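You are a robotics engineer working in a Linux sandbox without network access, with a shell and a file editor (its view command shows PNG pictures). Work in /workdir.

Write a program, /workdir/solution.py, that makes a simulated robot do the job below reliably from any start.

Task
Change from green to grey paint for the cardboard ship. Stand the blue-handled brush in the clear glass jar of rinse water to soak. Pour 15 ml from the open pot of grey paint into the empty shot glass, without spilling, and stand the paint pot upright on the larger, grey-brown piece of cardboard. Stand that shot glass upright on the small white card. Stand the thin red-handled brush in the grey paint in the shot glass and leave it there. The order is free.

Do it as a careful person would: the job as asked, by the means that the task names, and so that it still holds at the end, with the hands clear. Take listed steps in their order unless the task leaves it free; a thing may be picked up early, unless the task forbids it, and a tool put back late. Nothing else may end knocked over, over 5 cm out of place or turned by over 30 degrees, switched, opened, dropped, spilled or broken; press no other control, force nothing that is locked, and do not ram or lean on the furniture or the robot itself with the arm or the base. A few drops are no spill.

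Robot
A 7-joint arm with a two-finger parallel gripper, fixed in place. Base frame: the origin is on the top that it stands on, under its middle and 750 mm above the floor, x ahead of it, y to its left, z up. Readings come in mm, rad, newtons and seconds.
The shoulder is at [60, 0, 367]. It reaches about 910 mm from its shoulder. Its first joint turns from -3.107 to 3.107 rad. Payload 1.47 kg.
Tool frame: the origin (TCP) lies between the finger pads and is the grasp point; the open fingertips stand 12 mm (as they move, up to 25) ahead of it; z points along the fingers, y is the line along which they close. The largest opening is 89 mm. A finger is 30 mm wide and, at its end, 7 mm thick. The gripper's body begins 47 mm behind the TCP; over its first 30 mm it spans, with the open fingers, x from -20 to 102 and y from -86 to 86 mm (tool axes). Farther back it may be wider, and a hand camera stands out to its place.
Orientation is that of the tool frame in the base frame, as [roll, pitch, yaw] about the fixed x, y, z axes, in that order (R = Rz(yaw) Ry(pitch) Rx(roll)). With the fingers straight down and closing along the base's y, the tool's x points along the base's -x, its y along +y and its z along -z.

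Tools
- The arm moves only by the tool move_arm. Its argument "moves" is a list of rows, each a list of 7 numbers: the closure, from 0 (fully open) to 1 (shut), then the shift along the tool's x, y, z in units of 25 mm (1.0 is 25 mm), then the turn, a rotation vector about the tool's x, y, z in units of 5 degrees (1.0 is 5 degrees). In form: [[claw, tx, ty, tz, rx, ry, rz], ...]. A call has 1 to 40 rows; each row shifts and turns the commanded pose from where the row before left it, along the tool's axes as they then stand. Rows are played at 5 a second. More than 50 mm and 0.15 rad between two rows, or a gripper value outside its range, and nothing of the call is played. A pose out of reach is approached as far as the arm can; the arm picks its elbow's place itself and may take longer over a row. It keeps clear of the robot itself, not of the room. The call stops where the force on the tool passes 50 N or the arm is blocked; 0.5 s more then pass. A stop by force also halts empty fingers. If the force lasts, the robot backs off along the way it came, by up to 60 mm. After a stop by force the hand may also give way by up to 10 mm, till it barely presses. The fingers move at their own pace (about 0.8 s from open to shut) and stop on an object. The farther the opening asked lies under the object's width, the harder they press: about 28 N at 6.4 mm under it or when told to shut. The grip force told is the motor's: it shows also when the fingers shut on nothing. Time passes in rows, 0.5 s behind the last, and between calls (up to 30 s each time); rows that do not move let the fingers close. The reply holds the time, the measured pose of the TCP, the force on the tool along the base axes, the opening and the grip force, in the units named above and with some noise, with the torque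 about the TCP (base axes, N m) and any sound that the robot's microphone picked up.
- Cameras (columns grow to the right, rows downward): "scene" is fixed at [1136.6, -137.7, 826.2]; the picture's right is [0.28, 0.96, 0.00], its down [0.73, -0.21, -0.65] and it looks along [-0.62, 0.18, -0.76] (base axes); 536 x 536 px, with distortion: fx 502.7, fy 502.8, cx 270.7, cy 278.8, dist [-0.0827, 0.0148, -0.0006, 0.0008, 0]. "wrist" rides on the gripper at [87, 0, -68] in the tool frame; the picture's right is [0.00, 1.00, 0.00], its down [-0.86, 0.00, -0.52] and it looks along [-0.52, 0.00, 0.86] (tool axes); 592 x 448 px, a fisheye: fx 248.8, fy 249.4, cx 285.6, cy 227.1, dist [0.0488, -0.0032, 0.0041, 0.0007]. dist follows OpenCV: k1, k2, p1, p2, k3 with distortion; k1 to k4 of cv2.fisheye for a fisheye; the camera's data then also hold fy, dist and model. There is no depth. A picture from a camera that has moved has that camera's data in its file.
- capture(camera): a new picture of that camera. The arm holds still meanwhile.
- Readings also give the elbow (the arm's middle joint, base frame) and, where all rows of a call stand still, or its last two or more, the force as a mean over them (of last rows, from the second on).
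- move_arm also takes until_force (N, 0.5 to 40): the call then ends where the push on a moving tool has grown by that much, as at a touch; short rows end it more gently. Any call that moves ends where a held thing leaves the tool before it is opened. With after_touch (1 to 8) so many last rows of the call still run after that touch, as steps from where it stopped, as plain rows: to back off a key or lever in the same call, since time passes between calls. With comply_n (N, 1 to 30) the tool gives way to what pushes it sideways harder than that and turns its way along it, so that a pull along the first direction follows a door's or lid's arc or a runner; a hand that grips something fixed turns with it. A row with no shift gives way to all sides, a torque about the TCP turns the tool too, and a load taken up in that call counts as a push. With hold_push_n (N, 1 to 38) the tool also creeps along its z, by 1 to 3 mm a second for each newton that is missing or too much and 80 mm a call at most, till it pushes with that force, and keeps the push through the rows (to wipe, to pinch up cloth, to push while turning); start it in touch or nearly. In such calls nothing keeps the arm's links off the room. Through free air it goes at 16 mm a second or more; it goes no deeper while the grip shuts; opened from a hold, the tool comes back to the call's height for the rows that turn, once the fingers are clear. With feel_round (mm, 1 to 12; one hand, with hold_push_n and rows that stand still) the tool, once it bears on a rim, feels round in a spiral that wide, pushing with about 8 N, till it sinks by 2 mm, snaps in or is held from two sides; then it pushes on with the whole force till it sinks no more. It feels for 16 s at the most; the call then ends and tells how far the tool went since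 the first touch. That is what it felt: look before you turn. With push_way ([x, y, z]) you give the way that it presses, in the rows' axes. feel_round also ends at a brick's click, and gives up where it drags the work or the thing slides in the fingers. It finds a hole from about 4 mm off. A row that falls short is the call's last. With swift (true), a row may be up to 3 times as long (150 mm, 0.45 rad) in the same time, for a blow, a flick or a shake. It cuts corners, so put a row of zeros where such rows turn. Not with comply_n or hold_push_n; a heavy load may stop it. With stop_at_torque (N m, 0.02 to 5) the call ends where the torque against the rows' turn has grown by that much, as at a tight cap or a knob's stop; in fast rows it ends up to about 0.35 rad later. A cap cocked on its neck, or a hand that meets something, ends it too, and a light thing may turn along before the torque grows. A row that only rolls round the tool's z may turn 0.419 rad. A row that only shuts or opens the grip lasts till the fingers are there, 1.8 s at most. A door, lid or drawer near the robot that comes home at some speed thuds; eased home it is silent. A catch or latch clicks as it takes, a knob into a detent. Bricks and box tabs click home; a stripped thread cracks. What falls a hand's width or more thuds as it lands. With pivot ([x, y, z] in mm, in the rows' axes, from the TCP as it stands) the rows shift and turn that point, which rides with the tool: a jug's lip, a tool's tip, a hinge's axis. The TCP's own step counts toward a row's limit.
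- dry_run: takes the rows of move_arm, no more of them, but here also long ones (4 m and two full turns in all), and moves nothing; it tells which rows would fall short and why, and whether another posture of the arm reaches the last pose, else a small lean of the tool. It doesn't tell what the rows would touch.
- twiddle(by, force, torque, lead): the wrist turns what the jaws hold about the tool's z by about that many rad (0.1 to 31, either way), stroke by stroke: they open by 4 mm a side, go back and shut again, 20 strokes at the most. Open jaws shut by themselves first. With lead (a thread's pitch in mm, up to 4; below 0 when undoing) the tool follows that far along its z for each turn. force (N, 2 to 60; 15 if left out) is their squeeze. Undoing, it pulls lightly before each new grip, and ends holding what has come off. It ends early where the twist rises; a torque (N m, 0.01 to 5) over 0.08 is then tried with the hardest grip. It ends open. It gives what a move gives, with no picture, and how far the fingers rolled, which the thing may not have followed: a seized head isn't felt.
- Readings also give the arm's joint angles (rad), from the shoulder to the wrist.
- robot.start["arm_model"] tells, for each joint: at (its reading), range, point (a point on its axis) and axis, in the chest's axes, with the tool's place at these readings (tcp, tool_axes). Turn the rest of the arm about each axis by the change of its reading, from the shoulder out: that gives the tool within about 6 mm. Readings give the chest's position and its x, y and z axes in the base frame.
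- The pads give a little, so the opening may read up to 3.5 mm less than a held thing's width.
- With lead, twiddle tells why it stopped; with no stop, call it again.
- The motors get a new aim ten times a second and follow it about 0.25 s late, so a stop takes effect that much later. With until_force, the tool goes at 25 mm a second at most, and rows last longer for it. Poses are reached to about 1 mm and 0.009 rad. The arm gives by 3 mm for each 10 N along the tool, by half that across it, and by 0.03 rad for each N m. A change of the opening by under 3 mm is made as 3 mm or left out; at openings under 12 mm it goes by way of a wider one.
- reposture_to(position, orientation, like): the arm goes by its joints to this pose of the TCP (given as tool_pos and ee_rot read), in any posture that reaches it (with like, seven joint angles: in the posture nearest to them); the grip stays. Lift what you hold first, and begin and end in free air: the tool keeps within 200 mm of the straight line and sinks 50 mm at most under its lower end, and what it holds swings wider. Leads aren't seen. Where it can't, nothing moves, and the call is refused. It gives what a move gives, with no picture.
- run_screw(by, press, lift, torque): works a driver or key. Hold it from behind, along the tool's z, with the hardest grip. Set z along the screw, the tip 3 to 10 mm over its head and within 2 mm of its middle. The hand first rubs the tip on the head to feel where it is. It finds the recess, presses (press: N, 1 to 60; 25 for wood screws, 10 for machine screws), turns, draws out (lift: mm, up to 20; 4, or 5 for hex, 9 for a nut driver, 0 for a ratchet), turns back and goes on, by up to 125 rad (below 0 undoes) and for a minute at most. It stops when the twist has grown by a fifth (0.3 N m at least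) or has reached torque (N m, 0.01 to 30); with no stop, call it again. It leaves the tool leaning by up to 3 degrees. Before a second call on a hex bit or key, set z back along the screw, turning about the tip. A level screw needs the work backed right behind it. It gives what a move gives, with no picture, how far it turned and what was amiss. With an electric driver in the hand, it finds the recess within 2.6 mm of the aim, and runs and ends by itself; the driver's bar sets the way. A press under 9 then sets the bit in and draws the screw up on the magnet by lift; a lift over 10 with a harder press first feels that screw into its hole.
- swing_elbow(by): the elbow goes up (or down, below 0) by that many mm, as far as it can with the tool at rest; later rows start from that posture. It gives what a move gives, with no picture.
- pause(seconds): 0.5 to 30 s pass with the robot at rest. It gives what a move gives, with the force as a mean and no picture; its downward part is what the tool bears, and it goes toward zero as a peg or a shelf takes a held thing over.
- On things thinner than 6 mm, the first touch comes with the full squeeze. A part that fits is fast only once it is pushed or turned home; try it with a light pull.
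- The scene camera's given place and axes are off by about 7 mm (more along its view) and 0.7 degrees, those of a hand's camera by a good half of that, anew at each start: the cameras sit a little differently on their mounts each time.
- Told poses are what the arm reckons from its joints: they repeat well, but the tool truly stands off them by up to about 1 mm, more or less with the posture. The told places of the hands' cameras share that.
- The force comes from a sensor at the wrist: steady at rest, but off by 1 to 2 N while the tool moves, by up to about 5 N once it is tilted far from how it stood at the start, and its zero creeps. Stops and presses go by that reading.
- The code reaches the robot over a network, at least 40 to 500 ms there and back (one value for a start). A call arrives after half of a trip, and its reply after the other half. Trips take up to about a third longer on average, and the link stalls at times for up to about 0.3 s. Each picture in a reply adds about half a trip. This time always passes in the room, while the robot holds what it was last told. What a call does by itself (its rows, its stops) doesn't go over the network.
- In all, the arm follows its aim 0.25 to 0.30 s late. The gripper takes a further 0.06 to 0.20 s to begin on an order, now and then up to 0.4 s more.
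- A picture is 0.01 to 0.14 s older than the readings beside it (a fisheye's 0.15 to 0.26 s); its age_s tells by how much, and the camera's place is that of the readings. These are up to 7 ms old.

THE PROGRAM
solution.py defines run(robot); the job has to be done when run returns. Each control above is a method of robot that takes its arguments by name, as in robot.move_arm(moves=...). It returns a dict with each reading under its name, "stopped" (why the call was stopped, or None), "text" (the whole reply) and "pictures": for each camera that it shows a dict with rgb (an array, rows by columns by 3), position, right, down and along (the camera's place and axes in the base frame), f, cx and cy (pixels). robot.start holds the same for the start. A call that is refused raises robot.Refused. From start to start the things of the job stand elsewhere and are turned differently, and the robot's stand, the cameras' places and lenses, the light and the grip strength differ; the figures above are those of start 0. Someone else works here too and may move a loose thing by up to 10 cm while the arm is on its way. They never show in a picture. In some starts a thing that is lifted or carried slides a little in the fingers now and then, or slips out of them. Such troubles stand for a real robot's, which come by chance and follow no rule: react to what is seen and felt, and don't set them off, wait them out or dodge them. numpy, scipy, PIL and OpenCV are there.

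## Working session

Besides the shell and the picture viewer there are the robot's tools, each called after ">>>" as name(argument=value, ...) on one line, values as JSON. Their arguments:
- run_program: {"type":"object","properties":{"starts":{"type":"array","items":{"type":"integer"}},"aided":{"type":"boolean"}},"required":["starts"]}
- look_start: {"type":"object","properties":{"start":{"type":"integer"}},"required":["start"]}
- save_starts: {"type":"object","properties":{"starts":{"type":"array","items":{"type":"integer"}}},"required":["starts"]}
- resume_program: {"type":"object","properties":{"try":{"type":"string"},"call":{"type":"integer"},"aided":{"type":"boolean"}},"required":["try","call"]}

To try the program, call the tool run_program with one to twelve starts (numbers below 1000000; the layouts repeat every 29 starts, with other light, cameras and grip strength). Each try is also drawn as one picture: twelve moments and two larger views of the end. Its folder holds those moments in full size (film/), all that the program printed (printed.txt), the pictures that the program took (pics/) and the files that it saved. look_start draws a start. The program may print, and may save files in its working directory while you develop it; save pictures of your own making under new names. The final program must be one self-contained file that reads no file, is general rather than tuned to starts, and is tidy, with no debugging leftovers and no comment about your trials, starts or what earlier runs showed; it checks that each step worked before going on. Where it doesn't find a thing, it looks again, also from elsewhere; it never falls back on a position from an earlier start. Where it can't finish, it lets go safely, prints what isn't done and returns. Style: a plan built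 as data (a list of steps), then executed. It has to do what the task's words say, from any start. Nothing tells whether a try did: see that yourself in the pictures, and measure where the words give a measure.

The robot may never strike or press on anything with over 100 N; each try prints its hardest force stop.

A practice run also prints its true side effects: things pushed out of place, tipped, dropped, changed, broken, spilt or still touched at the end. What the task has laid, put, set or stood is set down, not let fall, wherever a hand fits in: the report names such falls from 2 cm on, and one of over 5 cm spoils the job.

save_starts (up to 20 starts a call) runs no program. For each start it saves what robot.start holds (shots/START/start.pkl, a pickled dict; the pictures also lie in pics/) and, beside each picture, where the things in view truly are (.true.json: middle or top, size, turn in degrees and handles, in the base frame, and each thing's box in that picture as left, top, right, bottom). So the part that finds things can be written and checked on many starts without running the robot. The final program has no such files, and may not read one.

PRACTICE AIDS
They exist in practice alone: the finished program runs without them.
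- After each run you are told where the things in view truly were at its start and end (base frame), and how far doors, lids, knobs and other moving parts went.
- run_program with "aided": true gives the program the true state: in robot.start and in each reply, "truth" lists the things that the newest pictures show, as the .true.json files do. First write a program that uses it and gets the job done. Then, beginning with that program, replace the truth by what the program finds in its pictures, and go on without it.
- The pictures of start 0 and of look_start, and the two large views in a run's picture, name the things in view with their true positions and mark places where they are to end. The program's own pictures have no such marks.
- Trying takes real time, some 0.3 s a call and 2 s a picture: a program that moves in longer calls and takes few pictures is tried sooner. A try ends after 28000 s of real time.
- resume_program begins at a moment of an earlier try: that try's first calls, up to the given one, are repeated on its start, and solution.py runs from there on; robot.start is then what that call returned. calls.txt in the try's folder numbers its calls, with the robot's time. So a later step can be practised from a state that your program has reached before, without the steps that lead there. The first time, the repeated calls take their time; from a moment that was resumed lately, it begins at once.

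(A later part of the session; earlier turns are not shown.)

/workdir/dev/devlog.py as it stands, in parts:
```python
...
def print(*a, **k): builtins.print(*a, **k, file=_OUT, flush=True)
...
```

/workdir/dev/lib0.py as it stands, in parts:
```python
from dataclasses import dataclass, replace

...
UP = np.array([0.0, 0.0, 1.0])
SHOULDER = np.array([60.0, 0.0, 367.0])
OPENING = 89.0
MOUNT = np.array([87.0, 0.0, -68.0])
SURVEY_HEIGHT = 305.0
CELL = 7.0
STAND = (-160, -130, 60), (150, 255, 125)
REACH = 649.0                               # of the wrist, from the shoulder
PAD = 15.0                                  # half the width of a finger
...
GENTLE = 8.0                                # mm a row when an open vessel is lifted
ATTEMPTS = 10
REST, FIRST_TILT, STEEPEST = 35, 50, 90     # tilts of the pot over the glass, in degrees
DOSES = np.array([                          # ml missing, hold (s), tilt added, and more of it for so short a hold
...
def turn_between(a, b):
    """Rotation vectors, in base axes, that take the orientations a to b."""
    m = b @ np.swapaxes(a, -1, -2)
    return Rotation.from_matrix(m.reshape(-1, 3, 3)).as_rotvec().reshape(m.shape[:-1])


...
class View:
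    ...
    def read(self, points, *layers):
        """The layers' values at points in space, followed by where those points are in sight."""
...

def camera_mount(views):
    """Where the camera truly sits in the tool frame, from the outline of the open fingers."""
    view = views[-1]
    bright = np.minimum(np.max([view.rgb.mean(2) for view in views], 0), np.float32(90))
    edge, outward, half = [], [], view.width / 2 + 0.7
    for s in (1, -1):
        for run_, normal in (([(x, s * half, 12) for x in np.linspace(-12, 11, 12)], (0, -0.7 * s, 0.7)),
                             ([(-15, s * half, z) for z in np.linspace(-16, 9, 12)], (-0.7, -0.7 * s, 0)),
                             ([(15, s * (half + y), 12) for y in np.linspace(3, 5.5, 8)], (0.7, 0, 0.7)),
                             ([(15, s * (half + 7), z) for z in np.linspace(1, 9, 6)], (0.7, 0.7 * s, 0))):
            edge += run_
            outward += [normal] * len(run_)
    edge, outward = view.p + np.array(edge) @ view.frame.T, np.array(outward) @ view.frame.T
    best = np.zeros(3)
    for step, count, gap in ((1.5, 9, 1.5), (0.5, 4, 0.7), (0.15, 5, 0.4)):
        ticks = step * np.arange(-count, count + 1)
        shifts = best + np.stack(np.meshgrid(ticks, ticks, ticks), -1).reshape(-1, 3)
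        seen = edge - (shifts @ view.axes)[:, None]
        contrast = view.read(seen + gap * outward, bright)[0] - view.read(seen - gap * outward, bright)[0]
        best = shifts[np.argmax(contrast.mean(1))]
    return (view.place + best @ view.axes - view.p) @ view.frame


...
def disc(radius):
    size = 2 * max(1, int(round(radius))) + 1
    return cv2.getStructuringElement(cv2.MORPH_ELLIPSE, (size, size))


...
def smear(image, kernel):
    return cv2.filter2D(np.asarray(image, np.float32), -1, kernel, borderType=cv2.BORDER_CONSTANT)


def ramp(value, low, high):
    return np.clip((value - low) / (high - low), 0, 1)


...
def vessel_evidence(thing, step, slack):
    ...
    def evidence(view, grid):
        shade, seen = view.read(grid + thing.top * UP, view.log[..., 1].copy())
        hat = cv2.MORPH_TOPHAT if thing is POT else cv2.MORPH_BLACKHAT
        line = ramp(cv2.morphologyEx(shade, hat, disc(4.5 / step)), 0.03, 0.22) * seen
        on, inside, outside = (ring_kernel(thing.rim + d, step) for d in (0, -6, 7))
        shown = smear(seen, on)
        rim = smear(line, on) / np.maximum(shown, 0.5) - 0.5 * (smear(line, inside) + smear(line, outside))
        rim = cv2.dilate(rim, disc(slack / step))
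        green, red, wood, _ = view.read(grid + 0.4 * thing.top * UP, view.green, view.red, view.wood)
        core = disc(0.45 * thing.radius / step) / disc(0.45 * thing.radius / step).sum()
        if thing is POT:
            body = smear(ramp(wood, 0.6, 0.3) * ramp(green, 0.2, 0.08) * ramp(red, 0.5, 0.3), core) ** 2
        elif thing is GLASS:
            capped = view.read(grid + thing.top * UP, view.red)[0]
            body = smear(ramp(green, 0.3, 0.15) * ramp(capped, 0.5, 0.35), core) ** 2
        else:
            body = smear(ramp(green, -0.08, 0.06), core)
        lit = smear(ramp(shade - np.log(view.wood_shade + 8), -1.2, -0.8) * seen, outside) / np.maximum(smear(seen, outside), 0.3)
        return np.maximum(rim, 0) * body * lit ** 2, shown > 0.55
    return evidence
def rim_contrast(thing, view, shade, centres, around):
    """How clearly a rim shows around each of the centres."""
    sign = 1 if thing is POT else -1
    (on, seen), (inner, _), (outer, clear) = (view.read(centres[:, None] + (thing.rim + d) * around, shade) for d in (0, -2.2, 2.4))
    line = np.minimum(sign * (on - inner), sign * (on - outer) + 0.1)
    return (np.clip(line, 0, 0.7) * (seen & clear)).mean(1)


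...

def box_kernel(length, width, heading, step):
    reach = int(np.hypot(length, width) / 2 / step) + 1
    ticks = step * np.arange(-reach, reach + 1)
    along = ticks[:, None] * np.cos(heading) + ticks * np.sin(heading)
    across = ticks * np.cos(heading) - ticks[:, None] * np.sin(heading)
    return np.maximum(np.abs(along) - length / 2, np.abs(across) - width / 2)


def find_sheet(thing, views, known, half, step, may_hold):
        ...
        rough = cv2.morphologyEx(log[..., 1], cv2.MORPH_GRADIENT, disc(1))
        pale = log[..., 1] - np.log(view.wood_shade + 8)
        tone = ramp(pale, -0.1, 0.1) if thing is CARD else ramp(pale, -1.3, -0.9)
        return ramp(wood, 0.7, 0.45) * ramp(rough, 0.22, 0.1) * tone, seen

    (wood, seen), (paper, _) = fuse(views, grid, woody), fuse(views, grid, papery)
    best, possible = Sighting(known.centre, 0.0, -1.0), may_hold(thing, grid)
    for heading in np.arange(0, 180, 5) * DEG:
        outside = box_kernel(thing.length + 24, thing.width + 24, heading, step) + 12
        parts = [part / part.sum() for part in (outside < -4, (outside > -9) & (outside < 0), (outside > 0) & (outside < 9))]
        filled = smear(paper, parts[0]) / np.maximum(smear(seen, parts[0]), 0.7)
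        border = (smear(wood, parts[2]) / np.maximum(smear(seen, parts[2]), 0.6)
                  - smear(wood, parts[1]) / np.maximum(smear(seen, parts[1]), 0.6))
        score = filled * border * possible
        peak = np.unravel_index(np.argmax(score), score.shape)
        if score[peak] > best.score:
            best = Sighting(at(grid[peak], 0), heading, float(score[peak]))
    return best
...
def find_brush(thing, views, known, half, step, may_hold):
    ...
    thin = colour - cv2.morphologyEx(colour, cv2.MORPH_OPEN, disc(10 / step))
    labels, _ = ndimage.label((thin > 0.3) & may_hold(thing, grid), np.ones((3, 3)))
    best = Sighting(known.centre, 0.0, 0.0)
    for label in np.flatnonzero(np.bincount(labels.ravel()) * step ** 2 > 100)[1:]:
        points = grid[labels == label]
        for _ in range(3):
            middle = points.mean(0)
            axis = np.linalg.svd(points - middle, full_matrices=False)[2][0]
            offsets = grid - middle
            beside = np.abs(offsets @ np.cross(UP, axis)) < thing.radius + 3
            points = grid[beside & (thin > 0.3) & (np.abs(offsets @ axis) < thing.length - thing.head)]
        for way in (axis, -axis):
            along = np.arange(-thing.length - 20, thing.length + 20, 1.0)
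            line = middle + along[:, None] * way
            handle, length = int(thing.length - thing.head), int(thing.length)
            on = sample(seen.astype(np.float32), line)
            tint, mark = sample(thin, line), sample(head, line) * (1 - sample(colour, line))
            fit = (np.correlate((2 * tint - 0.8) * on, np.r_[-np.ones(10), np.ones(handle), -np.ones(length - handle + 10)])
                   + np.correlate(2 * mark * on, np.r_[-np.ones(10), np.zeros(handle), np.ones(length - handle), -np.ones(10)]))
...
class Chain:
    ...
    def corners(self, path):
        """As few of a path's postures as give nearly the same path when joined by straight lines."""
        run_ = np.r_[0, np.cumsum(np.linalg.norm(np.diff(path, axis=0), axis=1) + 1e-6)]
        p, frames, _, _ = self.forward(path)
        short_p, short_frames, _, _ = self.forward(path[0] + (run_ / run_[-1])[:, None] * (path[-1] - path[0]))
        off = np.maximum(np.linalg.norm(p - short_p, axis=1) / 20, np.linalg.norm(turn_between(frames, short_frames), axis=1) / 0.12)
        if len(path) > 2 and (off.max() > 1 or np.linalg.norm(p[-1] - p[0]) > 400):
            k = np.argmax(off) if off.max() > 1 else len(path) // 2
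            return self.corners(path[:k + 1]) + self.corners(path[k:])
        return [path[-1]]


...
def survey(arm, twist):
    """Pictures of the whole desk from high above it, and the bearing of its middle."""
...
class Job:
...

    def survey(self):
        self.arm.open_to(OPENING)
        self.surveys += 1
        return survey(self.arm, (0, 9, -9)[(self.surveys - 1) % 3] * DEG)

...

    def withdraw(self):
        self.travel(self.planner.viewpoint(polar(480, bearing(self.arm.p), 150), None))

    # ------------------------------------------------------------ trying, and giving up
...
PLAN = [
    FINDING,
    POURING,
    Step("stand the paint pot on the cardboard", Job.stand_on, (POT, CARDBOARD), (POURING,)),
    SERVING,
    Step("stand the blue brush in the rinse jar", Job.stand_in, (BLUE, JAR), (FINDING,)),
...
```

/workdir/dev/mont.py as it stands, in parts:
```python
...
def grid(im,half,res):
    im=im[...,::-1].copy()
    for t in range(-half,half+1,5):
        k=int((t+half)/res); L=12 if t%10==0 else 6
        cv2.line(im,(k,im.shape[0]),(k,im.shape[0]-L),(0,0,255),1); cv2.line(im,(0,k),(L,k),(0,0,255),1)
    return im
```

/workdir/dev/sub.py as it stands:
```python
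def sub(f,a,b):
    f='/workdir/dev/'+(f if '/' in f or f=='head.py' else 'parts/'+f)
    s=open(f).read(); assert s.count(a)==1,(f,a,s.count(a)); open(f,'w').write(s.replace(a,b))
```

```bash
cd /workdir/runs; python3 - <<'E'
import glob,re
first=[];mid=[];full=[];fin=[]
for f in sorted(glob.glob('0[2-4]*/dev.txt')):
    P=[tuple(map(float,l.split()[1:4])) for l in open(f) if l.startswith('  poured')]
    if not P: continue
    first.append((P[0][2],P[0][1],f[:12]))
    mid+=[(p[2],p[1],p[0],f[:12]) for p in P if 0.09<p[2]<0.22]
    full+=[(p[2],p[1],f[:12]) for p in P if 10<p[1]<20]
    fin.append(P[-1][1])
print(len(first),sorted(first)[-6:]); print(sorted(mid)); print(sorted(full)[:6])
import numpy as np; fin=np.array(fin[-70:]); print(np.sort(fin))
E
```

```text
88 [(0.06, 0.0, '023_start20/'), (0.06, 0.0, '023_start6/d'), (0.06, 0.0, '024_start6/d'), (0.06, 0.0, '025_start44/'), (0.06, 0.0, '026_start35/'), (0.06, 29.8, '040_start69/')]
[(0.1, 0.0, 60.0, '020_start26/'), (0.1, 0.0, 60.0, '022_start8/d'), (0.1, 0.0, 60.0, '032_start52/'), (0.11, 0.0, 60.0, '026_start31/'), (0.11, 0.0, 60.0, '032_start57/'), (0.12, 0.0, 60.0, '023_start2/d'), (0.12, 0.0, 60.0, '024_start28/'), (0.12, 0.0, 60.0, '025_start41/'), (0.12, 0.0, 60.0, '033_start45/'), (0.13, 0.0, 60.0, '021_start26/'), (0.13, 1.3, 60.0, '032_start61/'), (0.13, 1.6, 60.0, '022_start21/'), (0.13, 2.0, 60.0, '024_start26/'), (0.13, 2.5, 60.0, '022_start19/'), (0.14, 3.7, 60.0, '040_start63/'), (0.15, 1.5, 60.0, '040_start68/'), (0.15, 2.3, 60.0, '023_start4/d'), (0.15, 2.8, 60.0, '024_start2/d'), (0.15, 3.0, 60.0, '020_start18/'), (0.15, 3.0, 60.0, '023_start9/d'), (0.16, 2.1, 60.0, '024_start24/'), (0.16, 3.1, 60.0, '031_start46/'), (0.17, 2.8, 60.0, '031_start31/'), (0.18, 2.6, 60.0, '040_start67/'), (0.18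, 3.7, 60.0, '025_start54/'), (0.18, 5.2, 60.0, '040_start69/'), (0.2, 2.3, 60.0, '031_start51/'), (0.2, 4.0, 60.0, '020_start10/')]
[(0.24, 12.2, '023_start11/'), (0.28, 11.0, '023_start4/d'), (0.28, 13.5, '020_start22/'), (0.28, 16.0, '020_start22/'), (0.29, 10.7, '025_start36/'), (0.29, 10.8, '020_start22/')]
[12.2 14.3 14.3 14.3 14.3 14.3 14.3 14.3 14.3 14.3 14.3 14.3 14.3 14.3
 14.3 14.3 14.5 14.5 14.5 14.5 14.5 14.5 14.5 14.5 14.5 14.5 14.5 14.5
 14.5 14.7 14.7 14.7 14.7 14.7 14.7 14.7 14.7 14.7 14.7 14.7 14.7 14.7
 14.7 14.9 14.9 14.9 14.9 14.9 14.9 14.9 14.9 14.9 15.1 15.1 15.1 15.1
 15.1 15.1 15.3 15.3 15.3 15.5 15.5 15.5 15.5 15.8 16.  16.  16.2 16.4]
```

```bash
cd /workdir/dev; python3 - <<'E'
from sub import sub
s=open('head.py').read()
s=s.replace('from dataclasses import','''"""Changes from green to grey paint: pours 15 ml, puts the pot and the glass in their places and stands both brushes.

The hand's camera finds the things, maps what else is on the desk, and checks each step. PLAN, at the end, lists the steps.
Lengths are in mm, and places are in the base frame unless the tool frame is named.
"""
from dataclasses import''',1)
s=s.replace('''OPENING = 89.0
MOUNT = np.array([87.0, 0.0, -68.0])
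SURVEY_HEIGHT = 305.0
CELL = 7.0
STAND = (-160, -130, 60), (150, 255, 125)
''','''OPENING = 89.0                              # of the fingers, at the most
MOUNT = np.array([87.0, 0.0, -68.0])        # the hand's camera in the tool frame, until it is measured
SURVEY_HEIGHT = 305.0                       # of the tool while it looks over the desk
CELL = 7.0                                  # of the map of the desk
STAND = (-160, -130, 60), (150, 255, 125)   # corners of a box around the plate that carries the arm
''')
s=s.replace("ATTEMPTS = 10\n","ATTEMPTS = 10                               # at a step, before it is given up\n")
open('head.py','w').write(s)
sub('30_find.py','on, inside, outside = (ring','on, inner, outer = (ring')
sub('30_find.py','(smear(line, inside) + smear(line, outside))','(smear(line, inner) + smear(line, outer))')
sub('30_find.py','''        lit = smear(ramp(shade - np.log(view.wood_shade + 8), -1.2, -0.8) * seen, outside) / np.maximum(smear(seen, outside), 0.3)
''','''        bright = ramp(shade - np.log(view.wood_shade + 8), -1.2, -0.8)
        lit = smear(bright * seen, outer) / np.maximum(smear(seen, outer), 0.3)
''')
sub('30_find.py','''        outside = box_kernel(thing.length + 24, thing.width + 24, heading, step) + 12
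        parts = [part / part.sum() for part in (outside < -4, (outside > -9) & (outside < 0), (outside > 0) & (outside < 9))]''','''        beyond = box_kernel(thing.length + 24, thing.width + 24, heading, step) + 12
        parts = [part / part.sum() for part in (beyond < -4, (beyond > -9) & (beyond < 0), (beyond > 0) & (beyond < 9))]''')
sub('30_find.py','''            offsets = grid - middle
            beside = np.abs(offsets @ np.cross(UP, axis)) < thing.radius + 3
            points = grid[beside & (thin > 0.3) & (np.abs(offsets @ axis) < thing.length - thing.head)]''','''            away = grid - middle
            beside = np.abs(away @ np.cross(UP, axis)) < thing.radius + 3
            points = grid[beside & (thin > 0.3) & (np.abs(away @ axis) < thing.length - thing.head)]''')
sub('30_find.py','''def box_kernel(length, width, heading, step):
''','''def box_kernel(length, width, heading, step):
    """How far each cell of a kernel lies outside a rectangle."""
''')
sub('30_find.py','''    (on, seen), (inner, _), (outer, clear) = (view.read(centres[:, None] + (thing.rim + d) * around, shade) for d in (0, -2.2, 2.4))
''','''    rings = [centres[:, None] + (thing.rim + d) * around for d in (0, -2.2, 2.4)]
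    (on, seen), (inner, _), (outer, clear) = (view.read(ring, shade) for ring in rings)
''')
sub('40_arm.py','''        off = np.maximum(np.linalg.norm(p - short_p, axis=1) / 20, np.linalg.norm(turn_between(frames, short_frames), axis=1) / 0.12)
''','''        off = np.maximum(np.linalg.norm(p - short_p, axis=1) / 20,
                         np.linalg.norm(turn_between(frames, short_frames), axis=1) / 0.12)
''')
sub('25_calib.py','''def camera_mount(views):''','''def camera_mount(views):''')
sub('70_job.py','''    def survey(self):
''','''    def survey(self):
        """Looks over the whole desk, each time from other places."""
''')
sub('70_job.py','''    def withdraw(self):
''','''    def withdraw(self):
        """Takes the hand up and clear of everything."""
''')
E
sh mklib.sh; awk 'length>130{print FNR": "$0}' lib0.py; grep -n -i "start \?[0-9]\|trial\|earlier\|debug\|truth\|aided\|open(\|pickle\|DEV" lib0.py; grep -n -B3 "^def \|^class \|^# ---" lib0.py | awk -F'[-:]' 'NR>0' >/dev/null; python3 - <<'E'
import re
L=open('/workdir/dev/lib0.py').read().split('\n')
for i,l in enumerate(L):
    if re.match(r'(def |class |@dataclass)',l) and not (L[i-1].startswith('@') or (L[i-1]=='' and (L[i-2]=='' or L[i-2].startswith('# ---')))): print('spacing',i+1,l)
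    if l=='' and i>2 and L[i-1]==L[i-2]=='' : print('3 blanks',i+1)
    if l.startswith('# ---') and not (L[i-1]==L[i-2]==''): print('sec',i+1)
E
```

```text
762:         bare, low, seen = view.read(self.grid[cells[:2]] + heights[:, None] * UP, cv2.erode(bare, disc(1)), cv2.erode(low, disc(1)))
1096:         ways = np.concatenate([np.linspace(0.25, 1, 4)[:, None, None] * shifts, shifts + np.arange(20, 121, 20)[:, None, None] * UP])
```

```bash
cd /workdir/dev; python3 - <<'E'
from sub import sub
sub('50_desk.py','''        bare, low, seen = view.read(self.grid[cells[:2]] + heights[:, None] * UP, cv2.erode(bare, disc(1)), cv2.erode(low, disc(1)))
''','''        points = self.grid[cells[:2]] + heights[:, None] * UP
        bare, low, seen = view.read(points, cv2.erode(bare, disc(1)), cv2.erode(low, disc(1)))
''')
sub('60_plan.py','''        ways = np.concatenate([np.linspace(0.25, 1, 4)[:, None, None] * shifts, shifts + np.arange(20, 121, 20)[:, None, None] * UP])
''','''        ways = np.concatenate([np.linspace(0.25, 1, 4)[:, None, None] * shifts,
                               shifts + np.arange(20, 121, 20)[:, None, None] * UP])
''')
E
sh mklib.sh; cp lib0.py ../solution.py; cd ..; python3 -c "import solution; print([s.label for s in solution.PLAN])"; rm -rf __pycache__; md5sum solution.py; cp solution.py dev/final_a.py; sed -n 1,40p solution.py
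```

```text
['find the things on the desk', 'pour 15 ml of grey paint into the shot glass', 'stand the paint pot on the cardboard', 'stand the shot glass on the white card', 'stand the blue brush in the rinse jar', 'stand the red brush in the shot glass', 'take the hand away']
c21c30c33ca8d8161bd48f6e21be6a2d  solution.py
"""Changes from green to grey paint: pours 15 ml, puts the pot and the glass in their places and stands both brushes.

The hand's camera finds the things, maps what else is on the desk, and checks each step. PLAN, at the end, lists the steps.
Lengths are in mm, and places are in the base frame unless the tool frame is named.
"""
from dataclasses import dataclass, replace

import cv2
import numpy as np
from scipy import ndimage, optimize
from scipy.spatial import cKDTree
from scipy.spatial.transform import Rotation

DEG = np.pi / 180
UP = np.array([0.0, 0.0, 1.0])
SHOULDER = np.array([60.0, 0.0, 367.0])
OPENING = 89.0                              # of the fingers, at the most
MOUNT = np.array([87.0, 0.0, -68.0])        # the hand's camera in the tool frame, until it is measured
SURVEY_HEIGHT = 305.0                       # of the tool while it looks over the desk
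CELL = 7.0                                  # of the map of the desk
STAND = (-160, -130, 60), (150, 255, 125)   # corners of a box around the plate that carries the arm
REACH = 649.0                               # of the wrist, from the shoulder
PAD = 15.0                                  # half the width of a finger
LIP = 17.5                                  # radius of the pot's pouring edge
PAST = 4.0                                  # how far the lip is held past the middle of the glass
STEEP = 12 * DEG                            # the lean of a brush on its way into a vessel
RELEASE = 50.0                              # the opening that lets a standing brush go
SURE = 0.3                                  # the least score of a sighting that is trusted
UNREACHED = 1000.0                          # the cost of a way that the arm cannot follow
GENTLE = 8.0                                # mm a row when an open vessel is lifted
ATTEMPTS = 10                               # at a step, before it is given up
REST, FIRST_TILT, STEEPEST = 35, 50, 90     # tilts of the pot over the glass, in degrees
DOSES = np.array([                          # ml missing, hold (s), tilt added, and more of it for so short a hold
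    (0.75, 0.0, 0.7, 7.3), (1.5, 0.0, 1.3, 7.3), (3.5, 0.4, 2.5, 5.0), (6.5, 1.4, 4.5, 2.0), (12.0, 3.0, 10.0, 0.0)])


# ---------------------------------------------------------------- the things of the job (mm)

@dataclass(frozen=True, eq=False)
class Vessel:
```

>>> run_program(starts=[1000,1001,1002,1003,1004,1005,1006,1007,1008,1009])

```text
start 1000: the program ran to its end; ended at 350 s after 163 calls; force stops 0; side effects: none; picture: runs/041_start1000/film.png
truly, at the start (base frame, mm): flat paint brush middle [402.0, 480.0, 4.0], turned -38.0 degrees; rinse jar middle [540.0, -54.0, 43.0], turned -75.0 degrees; grey paint pot middle [356.0, 409.0, 25.0], turned 128.0 degrees; empty shot glass middle [292.0, 470.0, 25.0], turned 146.0 degrees; cardboard test panel middle [203.0, 322.0, 1.0], turned -82.0 degrees; white name card middle [463.0, 629.0, 1.0], turned 55.0 degrees; round paint brush middle [385.0, 81.0, 3.0], turned -133.0 degrees
truly, at the end (base frame, mm): flat paint brush middle [576.0, -61.0, 113.0], turned 171.0 degrees; rinse jar middle [540.0, -54.0, 43.0], turned -75.0 degrees; grey paint pot middle [204.0, 323.0, 27.0], turned -12.0 degrees; empty shot glass middle [463.0, 630.0, 26.0], turned 154.0 degrees; cardboard test panel middle [203.0, 322.0, 1.0], turned -82.0 degrees; white name card middle [463.0, 629.0, 1.0], turned 55.0 degrees; round paint brush middle [498.0, 649.0, 87.0], turned -151.0 degrees; red flag middle [634.0, 303.0, 188.0], turned -140.0 degrees; shot glass of paint middle [603.0, 420.0, 25.0], turned -135.0 degrees
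truly, parts that move: gun turret turns from 0 (shut) to 70 (open) degrees: 45 at the start, 45 to 45 on the way, 45 at the end; dryer switch slides from 0 (shut) to 22 (open) mm: -0 at the start, -0 to -0 on the way, -0 at the end; glue gun switch slides from 0 (shut) to 12 (open) mm: 0 at the start, 0 to 0 on the way, 0 at the end; glue gun trigger slides from 0 (shut) to 11 (open) mm: -0 at the start, -0 to -0 on the way, -0 at the end; lamp arm turns from 0 (shut) to 35 (open) degrees: 0 at the start, 0 to 0 on the way, 0 at the end
find the things on the desk
pour 15 ml of grey paint into the shot glass
stand the paint pot on the cardboard
stand the shot glass on the white card
stand the blue brush in the rinse jar
stand the red brush in the shot glass
take the hand away
About 14.3 ml of grey paint were poured.

start 1001: the program ran to its end; ended at 377 s after 173 calls; force stops 0; side effects: none; picture: runs/041_start1001/film.png
truly, at the start (base frame, mm): flat paint brush middle [391.0, 308.0, 4.0], turned -150.0 degrees; rinse jar middle [518.0, 191.0, 43.0], turned 122.0 degrees; grey paint pot middle [363.0, 510.0, 25.0], turned 146.0 degrees; empty shot glass middle [287.0, 434.0, 25.0], turned -10.0 degrees; cardboard test panel middle [163.0, 320.0, 1.0], turned 142.0 degrees; white name card middle [534.0, 577.0, 1.0], turned 101.0 degrees; round paint brush middle [403.0, 85.0, 3.0], turned -11.0 degrees; red flag middle [705.0, 374.0, 188.0], turned -140.0 degrees; green paint bottle cap middle [513.0, -67.0, 100.0], turned -135.0 degrees
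truly, at the end (base frame, mm): flat paint brush middle [552.0, 205.0, 113.0], turned -159.0 degrees; rinse jar middle [518.0, 191.0, 43.0], turned 122.0 degrees; grey paint pot middle [164.0, 320.0, 27.0], turned -155.0 degrees; empty shot glass middle [533.0, 577.0, 26.0], turned -44.0 degrees; cardboard test panel middle [163.0, 320.0, 1.0], turned 142.0 degrees; white name card middle [534.0, 577.0, 1.0], turned 101.0 degrees; round paint brush middle [557.0, 609.0, 88.0], turned -128.0 degrees; red paint pot cap middle [315.0, 18.0, 48.0], turned -135.0 degrees; red flag middle [705.0, 374.0, 188.0], turned -140.0 degrees; red paint pot middle [315.0, 18.0, 25.0], turned -135.0 degrees
truly, parts that move: dryer switch slides from 0 (shut) to 22 (open) mm: -0 at the start, -0 to -0 on the way, -0 at the end; hot glue stick in the gun slides from 0 (shut) to 46 (open) mm: 0 at the start, 0 to 0 on the way, 0 at the end; glue gun trigger slides from 0 (shut) to 11 (open) mm: -0 at the start, -0 to -0 on the way, -0 at the end; glue gun switch slides from 0 (shut) to 12 (open) mm: 0 at the start, 0 to 0 on the way, 0 at the end; gun turret turns from 0 (shut) to 70 (open) degrees: 45 at the start, 45 to 45 on the way, 45 at the end
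find the things on the desk
pour 15 ml of grey paint into the shot glass
stand the paint pot on the cardboard
stand the shot glass on the white card
stand the blue brush in the rinse jar
  the fingers did not close on the blue brush
stand the red brush in the shot glass
take the hand away
About 15.3 ml of grey paint were poured.

start 1002: the program ran to its end; ended at 385 s after 190 calls; force stops 0; side effects: none; picture: runs/041_start1002/film.png
truly, at the start (base frame, mm): flat paint brush middle [637.0, -110.0, 4.0], turned -7.0 degrees; rinse jar middle [368.0, -327.0, 43.0], turned -2.0 degrees; grey paint pot middle [680.0, -6.0, 25.0], turned -142.0 degrees; empty shot glass middle [612.0, 91.0, 25.0], turned 77.0 degrees; cardboard test panel middle [380.0, 50.0, 1.0], turned 166.0 degrees; white name card middle [879.0, 74.0, 1.0], turned 60.0 degrees; round paint brush middle [513.0, 31.0, 3.0], turned -105.0 degrees
truly, at the end (base frame, mm): flat paint brush middle [390.0, -358.0, 112.0], turned 127.0 degrees; rinse jar middle [368.0, -327.0, 43.0], turned -2.0 degrees; grey paint pot middle [383.0, 49.0, 27.0], turned -47.0 degrees; empty shot glass middle [878.0, 73.0, 26.0], turned 45.0 degrees; cardboard test panel middle [380.0, 50.0, 1.0], turned 166.0 degrees; white name card middle [879.0, 74.0, 1.0], turned 60.0 degrees; round paint brush middle [918.0, 76.0, 87.0], turned -176.0 degrees; red flag middle [762.0, -234.0, 188.0], turned 174.0 degrees; red paint pot cap middle [235.0, -210.0, 48.0], turned 180.0 degrees
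truly, parts that move: dryer switch slides from 0 (shut) to 22 (open) mm: -0 at the start, -0 to -0 on the way, -0 at the end; gun turret turns from 0 (shut) to 70 (open) degrees: 45 at the start, 45 to 45 on the way, 45 at the end
find the things on the desk
pour 15 ml of grey paint into the shot glass
stand the paint pot on the cardboard
stand the shot glass on the white card
stand the blue brush in the rinse jar
stand the red brush in the shot glass
  the red brush has slid in the fingers
take the hand away
About 14.3 ml of grey paint were poured.

start 1003: the program ran to its end; ended at 396 s after 181 calls; force stops 0; side effects: none; picture: runs/041_start1003/film.png
truly, at the start (base frame, mm): flat paint brush middle [647.0, -63.0, 4.0], turned -168.0 degrees; rinse jar middle [573.0, -414.0, 43.0], turned 76.0 degrees; grey paint pot middle [575.0, 20.0, 25.0], turned -23.0 degrees; empty shot glass middle [604.0, 119.0, 25.0], turned 94.0 degrees; cardboard test panel middle [362.0, 75.0, 1.0], turned -79.0 degrees; white name card middle [891.0, -9.0, 1.0], turned 78.0 degrees; round paint brush middle [490.0, -44.0, 3.0], turned -85.0 degrees
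truly, at the end (base frame, mm): flat paint brush middle [603.0, -437.0, 112.0], turned 142.0 degrees; rinse jar middle [573.0, -414.0, 43.0], turned 76.0 degrees; grey paint pot middle [361.0, 75.0, 27.0], turned 22.0 degrees; empty shot glass middle [887.0, -7.0, 26.0], turned 48.0 degrees; cardboard test panel middle [362.0, 75.0, 1.0], turned -79.0 degrees; white name card middle [891.0, -9.0, 1.0], turned 78.0 degrees; round paint brush middle [926.0, -9.0, 87.0], turned 178.0 degrees; red paint pot cap middle [285.0, -210.0, 48.0], turned 180.0 degrees; red paint pot middle [285.0, -210.0, 25.0], turned 180.0 degrees
truly, parts that move: dryer switch slides from 0 (shut) to 22 (open) mm: -0 at the start, -0 to -0 on the way, -0 at the end; gun turret turns from 0 (shut) to 70 (open) degrees: 45 at the start, 45 to 45 on the way, 45 at the end
find the things on the desk
pour 15 ml of grey paint into the shot glass
stand the paint pot on the cardboard
stand the shot glass on the white card
stand the blue brush in the rinse jar
  the fingers did not close on the blue brush
stand the red brush in the shot glass
take the hand away
About 14.3 ml of grey paint were poured.

start 1004: the program ran to its end; ended at 416 s after 178 calls; force stops 0; side effects: none; picture: runs/041_start1004/film.png
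truly, at the start (base frame, mm): flat paint brush middle [371.0, -355.0, 4.0], turned -138.0 degrees; rinse jar middle [0.0, -334.0, 43.0], turned -104.0 degrees; grey paint pot middle [463.0, -433.0, 25.0], turned -31.0 degrees; empty shot glass middle [395.0, -474.0, 25.0], turned -26.0 degrees; cardboard test panel middle [263.0, -175.0, 1.0], turned -54.0 degrees; white name card middle [673.0, -542.0, 1.0], turned 47.0 degrees; round paint brush middle [158.0, -235.0, 3.0], turned -68.0 degrees
truly, at the end (base frame, mm): flat paint brush middle [-11.0, -369.0, 115.0], turned 84.0 degrees; rinse jar middle [0.0, -334.0, 43.0], turned -104.0 degrees; grey paint pot middle [267.0, -177.0, 27.0], turned -15.0 degrees; empty shot glass middle [674.0, -541.0, 26.0], turned 10.0 degrees; cardboard test panel middle [263.0, -175.0, 1.0], turned -54.0 degrees; white name card middle [673.0, -542.0, 1.0], turned 47.0 degrees; round paint brush middle [712.0, -531.0, 87.0], turned -164.0 degrees; red flag middle [303.0, -634.0, 188.0], turned 129.0 degrees; shot glass of paint middle [420.0, -603.0, 25.0], turned 135.0 degrees
truly, parts that move: gun turret turns from 0 (shut) to 70 (open) degrees: 45 at the start, 45 to 45 on the way, 45 at the end; dryer switch slides from 0 (shut) to 22 (open) mm: -0 at the start, -0 to -0 on the way, -0 at the end; lamp arm turns from 0 (shut) to 35 (open) degrees: 0 at the start, 0 to 0 on the way, 0 at the end
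find the things on the desk
pour 15 ml of grey paint into the shot glass
stand the paint pot on the cardboard
stand the shot glass on the white card
stand the blue brush in the rinse jar
stand the red brush in the shot glass
take the hand away
About 14.9 ml of grey paint were poured.

start 1005: the program ran to its end; ended at 428 s after 196 calls; force stops 0; side effects: none; picture: runs/041_start1005/film.png
truly, at the start (base frame, mm): flat paint brush middle [634.0, 66.0, 4.0], turned -87.0 degrees; rinse jar middle [348.0, -150.0, 43.0], turned 87.0 degrees; grey paint pot middle [237.0, 109.0, 25.0], turned 43.0 degrees; empty shot glass middle [749.0, 70.0, 25.0], turned -97.0 degrees; cardboard test panel middle [467.0, -18.0, 1.0], turned 113.0 degrees; white name card middle [898.0, 125.0, 1.0], turned 9.0 degrees; round paint brush middle [331.0, -346.0, 3.0], turned 30.0 degrees; red flag middle [662.0, -234.0, 188.0], turned 174.0 degrees; cardboard ship middle [684.0, -235.0, 93.0], turned 174.0 degrees; shot glass of paint middle [724.0, -129.0, 25.0], turned 180.0 degrees; gun turret middle [768.0, -233.0, 99.0], turned to 45.0 degrees (shut 0.0, open 70.0)
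truly, at the end (base frame, mm): flat paint brush middle [367.0, -117.0, 112.0], turned -120.0 degrees; rinse jar middle [348.0, -150.0, 43.0], turned 87.0 degrees; grey paint pot middle [469.0, -20.0, 27.0], turned -167.0 degrees; empty shot glass middle [871.0, 120.0, 26.0], turned -79.0 degrees; cardboard test panel middle [467.0, -18.0, 1.0], turned 113.0 degrees; white name card middle [898.0, 125.0, 1.0], turned 9.0 degrees; round paint brush middle [897.0, 90.0, 87.0], turned 130.0 degrees; red flag middle [662.0, -234.0, 188.0], turned 174.0 degrees; shot glass of paint middle [724.0, -129.0, 25.0], turned 180.0 degrees
truly, parts that move: gun turret turns from 0 (shut) to 70 (open) degrees: 45 at the start, 45 to 45 on the way, 45 at the end; dryer switch slides from 0 (shut) to 22 (open) mm: -0 at the start, -0 to -0 on the way, -0 at the end
find the things on the desk
pour 15 ml of grey paint into the shot glass
stand the paint pot on the cardboard
stand the shot glass on the white card
stand the blue brush in the rinse jar
stand the red brush in the shot glass
take the hand away
About 14.5 ml of grey paint were poured.

start 1006: the program ran to its end; ended at 350 s after 175 calls; force stops 0; side effects: none; picture: runs/041_start1006/film.png
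truly, at the start (base frame, mm): flat paint brush middle [453.0, -3.0, 4.0], turned -94.0 degrees; rinse jar middle [352.0, 4.0, 43.0], turned -86.0 degrees; grey paint pot middle [533.0, 132.0, 25.0], turned -17.0 degrees; empty shot glass middle [393.0, -153.0, 25.0], turned -77.0 degrees; cardboard test panel middle [222.0, 122.0, 1.0], turned 18.0 degrees; white name card middle [869.0, 8.0, 1.0], turned -18.0 degrees; round paint brush middle [310.0, -271.0, 3.0], turned 100.0 degrees; red flag middle [662.0, -234.0, 188.0], turned 174.0 degrees; cardboard ship middle [684.0, -235.0, 93.0], turned 174.0 degrees; shot glass of paint middle [724.0, -129.0, 25.0], turned 180.0 degrees; gun turret middle [768.0, -233.0, 99.0], turned to 45.0 degrees (shut 0.0, open 70.0); red paint pot cap middle [135.0, -210.0, 48.0], turned 180.0 degrees
truly, at the end (base frame, mm): flat paint brush middle [388.0, -8.0, 115.0], turned 153.0 degrees; rinse jar middle [352.0, 4.0, 43.0], turned -86.0 degrees; grey paint pot middle [219.0, 122.0, 27.0], turned 160.0 degrees; empty shot glass middle [874.0, 7.0, 26.0], turned -108.0 degrees; cardboard test panel middle [222.0, 122.0, 1.0], turned 18.0 degrees; white name card middle [869.0, 8.0, 1.0], turned -18.0 degrees; round paint brush middle [897.0, 39.0, 87.0], turned -123.0 degrees; red flag middle [662.0, -234.0, 188.0], turned 174.0 degrees; shot glass of paint middle [724.0, -129.0, 25.0], turned 180.0 degrees; cardboard ship middle [684.0, -235.0, 93.0], turned 174.0 degrees
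truly, parts that move: gun turret turns from 0 (shut) to 70 (open) degrees: 45 at the start, 45 to 45 on the way, 45 at the end; dryer switch slides from 0 (shut) to 22 (open) mm: -0 at the start, -0 to -0 on the way, -0 at the end
find the things on the desk
pour 15 ml of grey paint into the shot glass
stand the paint pot on the cardboard
stand the shot glass on the white card
stand the blue brush in the rinse jar
stand the red brush in the shot glass
take the hand away
About 14.3 ml of grey paint were poured.

start 1007: the program ran to its end; ended at 385 s after 167 calls; force stops 0; side effects: none; picture: runs/041_start1007/film.png
truly, at the start (base frame, mm): flat paint brush middle [544.0, 86.0, 4.0], turned -1.0 degrees; rinse jar middle [463.0, -268.0, 43.0], turned -8.0 degrees; grey paint pot middle [585.0, -20.0, 25.0], turned -112.0 degrees; empty shot glass middle [453.0, 35.0, 25.0], turned -101.0 degrees; cardboard test panel middle [279.0, 36.0, 1.0], turned -174.0 degrees; white name card middle [867.0, -8.0, 1.0], turned -98.0 degrees; round paint brush middle [311.0, -170.0, 3.0], turned 73.0 degrees; red paint pot cap middle [235.0, -210.0, 48.0], turned 180.0 degrees; green paint bottle cap middle [315.0, -410.0, 100.0], turned 180.0 degrees; red paint pot middle [235.0, -210.0, 25.0], turned 180.0 degrees; red flag middle [762.0, -234.0, 188.0], turned 174.0 degrees; green paint bottle middle [315.0, -410.0, 52.0], turned 180.0 degrees
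truly, at the end (base frame, mm): flat paint brush middle [493.0, -290.0, 112.0], turned 146.0 degrees; rinse jar middle [463.0, -268.0, 43.0], turned -8.0 degrees; grey paint pot middle [282.0, 38.0, 27.0], turned 115.0 degrees; empty shot glass middle [867.0, -7.0, 26.0], turned -39.0 degrees; cardboard test panel middle [279.0, 36.0, 1.0], turned -174.0 degrees; white name card middle [867.0, -8.0, 1.0], turned -98.0 degrees; round paint brush middle [906.0, -7.0, 87.0], turned -179.0 degrees; red flag middle [762.0, -234.0, 188.0], turned 174.0 degrees; red paint pot cap middle [235.0, -210.0, 48.0], turned 180.0 degrees
truly, parts that move: dryer switch slides from 0 (shut) to 22 (open) mm: -0 at the start, -0 to -0 on the way, -0 at the end; gun turret turns from 0 (shut) to 70 (open) degrees: 45 at the start, 45 to 45 on the way, 45 at the end; top desk drawer slides from 0 (shut) to 360 (open) mm: 0 at the start, 0 to 0 on the way, 0 at the end
find the things on the desk
pour 15 ml of grey paint into the shot glass
stand the paint pot on the cardboard
stand the shot glass on the white card
stand the blue brush in the rinse jar
stand the red brush in the shot glass
take the hand away
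About 14.5 ml of grey paint were poured.

start 1008: the program ran to its end; ended at 362 s after 187 calls; force stops 0; side effects: none; picture: runs/041_start1008/film.png
truly, at the start (base frame, mm): flat paint brush middle [559.0, 434.0, 4.0], turned 49.0 degrees; rinse jar middle [631.0, 6.0, 43.0], turned -83.0 degrees; grey paint pot middle [363.0, 465.0, 25.0], turned 102.0 degrees; empty shot glass middle [417.0, 407.0, 25.0], turned -162.0 degrees; cardboard test panel middle [204.0, 377.0, 1.0], turned 44.0 degrees; white name card middle [477.0, 672.0, 1.0], turned -105.0 degrees; round paint brush middle [398.0, 94.0, 3.0], turned -47.0 degrees; red paint pot cap middle [350.0, 53.0, 48.0], turned -135.0 degrees; green paint bottle cap middle [548.0, -32.0, 100.0], turned -135.0 degrees; red paint pot middle [350.0, 53.0, 25.0], turned -135.0 degrees; grey paint pot cap middle [438.0, -14.0, 6.0], turned -135.0 degrees; green paint bottle middle [548.0, -32.0, 52.0], turned -135.0 degrees; dryer switch middle [212.0, -92.0, 50.0], slid to -0.0 (shut 0.0, open 22.0); hair dryer middle [257.0, -77.0, 28.0], turned -135.0 degrees
truly, at the end (base frame, mm): flat paint brush middle [663.0, 23.0, 114.0], turned -147.0 degrees; rinse jar middle [631.0, 6.0, 43.0], turned -83.0 degrees; grey paint pot middle [206.0, 377.0, 27.0], turned -115.0 degrees; empty shot glass middle [480.0, 672.0, 26.0], turned -177.0 degrees; cardboard test panel middle [204.0, 377.0, 1.0], turned 44.0 degrees; white name card middle [477.0, 672.0, 1.0], turned -105.0 degrees; round paint brush middle [503.0, 704.0, 87.0], turned -126.0 degrees; red paint pot cap middle [350.0, 53.0, 48.0], turned -135.0 degrees; red paint pot middle [350.0, 53.0, 25.0], turned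 -135.0 degrees
truly, parts that move: dryer switch slides from 0 (shut) to 22 (open) mm: -0 at the start, -0 to -0 on the way, -0 at the end; hot glue stick in the gun slides from 0 (shut) to 46 (open) mm: 0 at the start, 0 to 0 on the way, 0 at the end; glue gun switch slides from 0 (shut) to 12 (open) mm: 0 at the start, 0 to 0 on the way, 0 at the end; glue gun trigger slides from 0 (shut) to 11 (open) mm: -0 at the start, -0 to -0 on the way, -0 at the end; gun turret turns from 0 (shut) to 70 (open) degrees: 45 at the start, 45 to 45 on the way, 45 at the end
find the things on the desk
pour 15 ml of grey paint into the shot glass
stand the paint pot on the cardboard
stand the shot glass on the white card
  the shot glass has slid in the fingers
stand the blue brush in the rinse jar
stand the red brush in the shot glass
take the hand away
About 14.3 ml of grey paint were poured.

start 1009: the program ran to its end; ended at 351 s after 187 calls; force stops 0; side effects: none; picture: runs/041_start1009/film.png
truly, at the start (base frame, mm): flat paint brush middle [676.0, -76.0, 4.0], turned -5.0 degrees; rinse jar middle [490.0, -185.0, 43.0], turned -122.0 degrees; grey paint pot middle [589.0, -11.0, 25.0], turned -164.0 degrees; empty shot glass middle [903.0, -72.0, 25.0], turned -37.0 degrees; cardboard test panel middle [278.0, 63.0, 1.0], turned 94.0 degrees; white name card middle [737.0, 131.0, 1.0], turned -78.0 degrees; round paint brush middle [325.0, -205.0, 3.0], turned 69.0 degrees
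truly, at the end (base frame, mm): flat paint brush middle [527.0, -181.0, 114.0], turned -171.0 degrees; rinse jar middle [490.0, -185.0, 43.0], turned -122.0 degrees; grey paint pot middle [276.0, 64.0, 27.0], turned -114.0 degrees; empty shot glass middle [740.0, 130.0, 26.0], turned -83.0 degrees; cardboard test panel middle [278.0, 63.0, 1.0], turned 94.0 degrees; white name card middle [737.0, 131.0, 1.0], turned -78.0 degrees; round paint brush middle [779.0, 138.0, 87.0], turned -170.0 degrees
truly, parts that move: dryer switch slides from 0 (shut) to 22 (open) mm: -0 at the start, -0 to -0 on the way, -0 at the end; gun turret turns from 0 (shut) to 70 (open) degrees: 45 at the start, 45 to 45 on the way, 45 at the end
find the things on the desk
pour 15 ml of grey paint into the shot glass
stand the paint pot on the cardboard
stand the shot glass on the white card
stand the blue brush in the rinse jar
stand the red brush in the shot glass
take the hand away
About 14.5 ml of grey paint were poured.
```

```bash
cd /workdir; md5sum solution.py dev/final_a.py; wc -l solution.py; grep -n "optimize" solution.py; grep -n "import" solution.py; ls runs | tail -12; python3 -m pyflakes solution.py 2>&1 | head
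```

```text
c21c30c33ca8d8161bd48f6e21be6a2d  solution.py
c21c30c33ca8d8161bd48f6e21be6a2d  dev/final_a.py
1618 solution.py
10:from scipy import ndimage, optimize
6:from dataclasses import dataclass, replace
8:import cv2
9:import numpy as np
10:from scipy import ndimage, optimize
11:from scipy.spatial import cKDTree
12:from scipy.spatial.transform import Rotation
040_start68
040_start69
041_start1000
041_start1001
041_start1002
041_start1003
041_start1004
041_start1005
041_start1006
041_start1007
041_start1008
041_start1009
python3.13: No module named pyflakes
```

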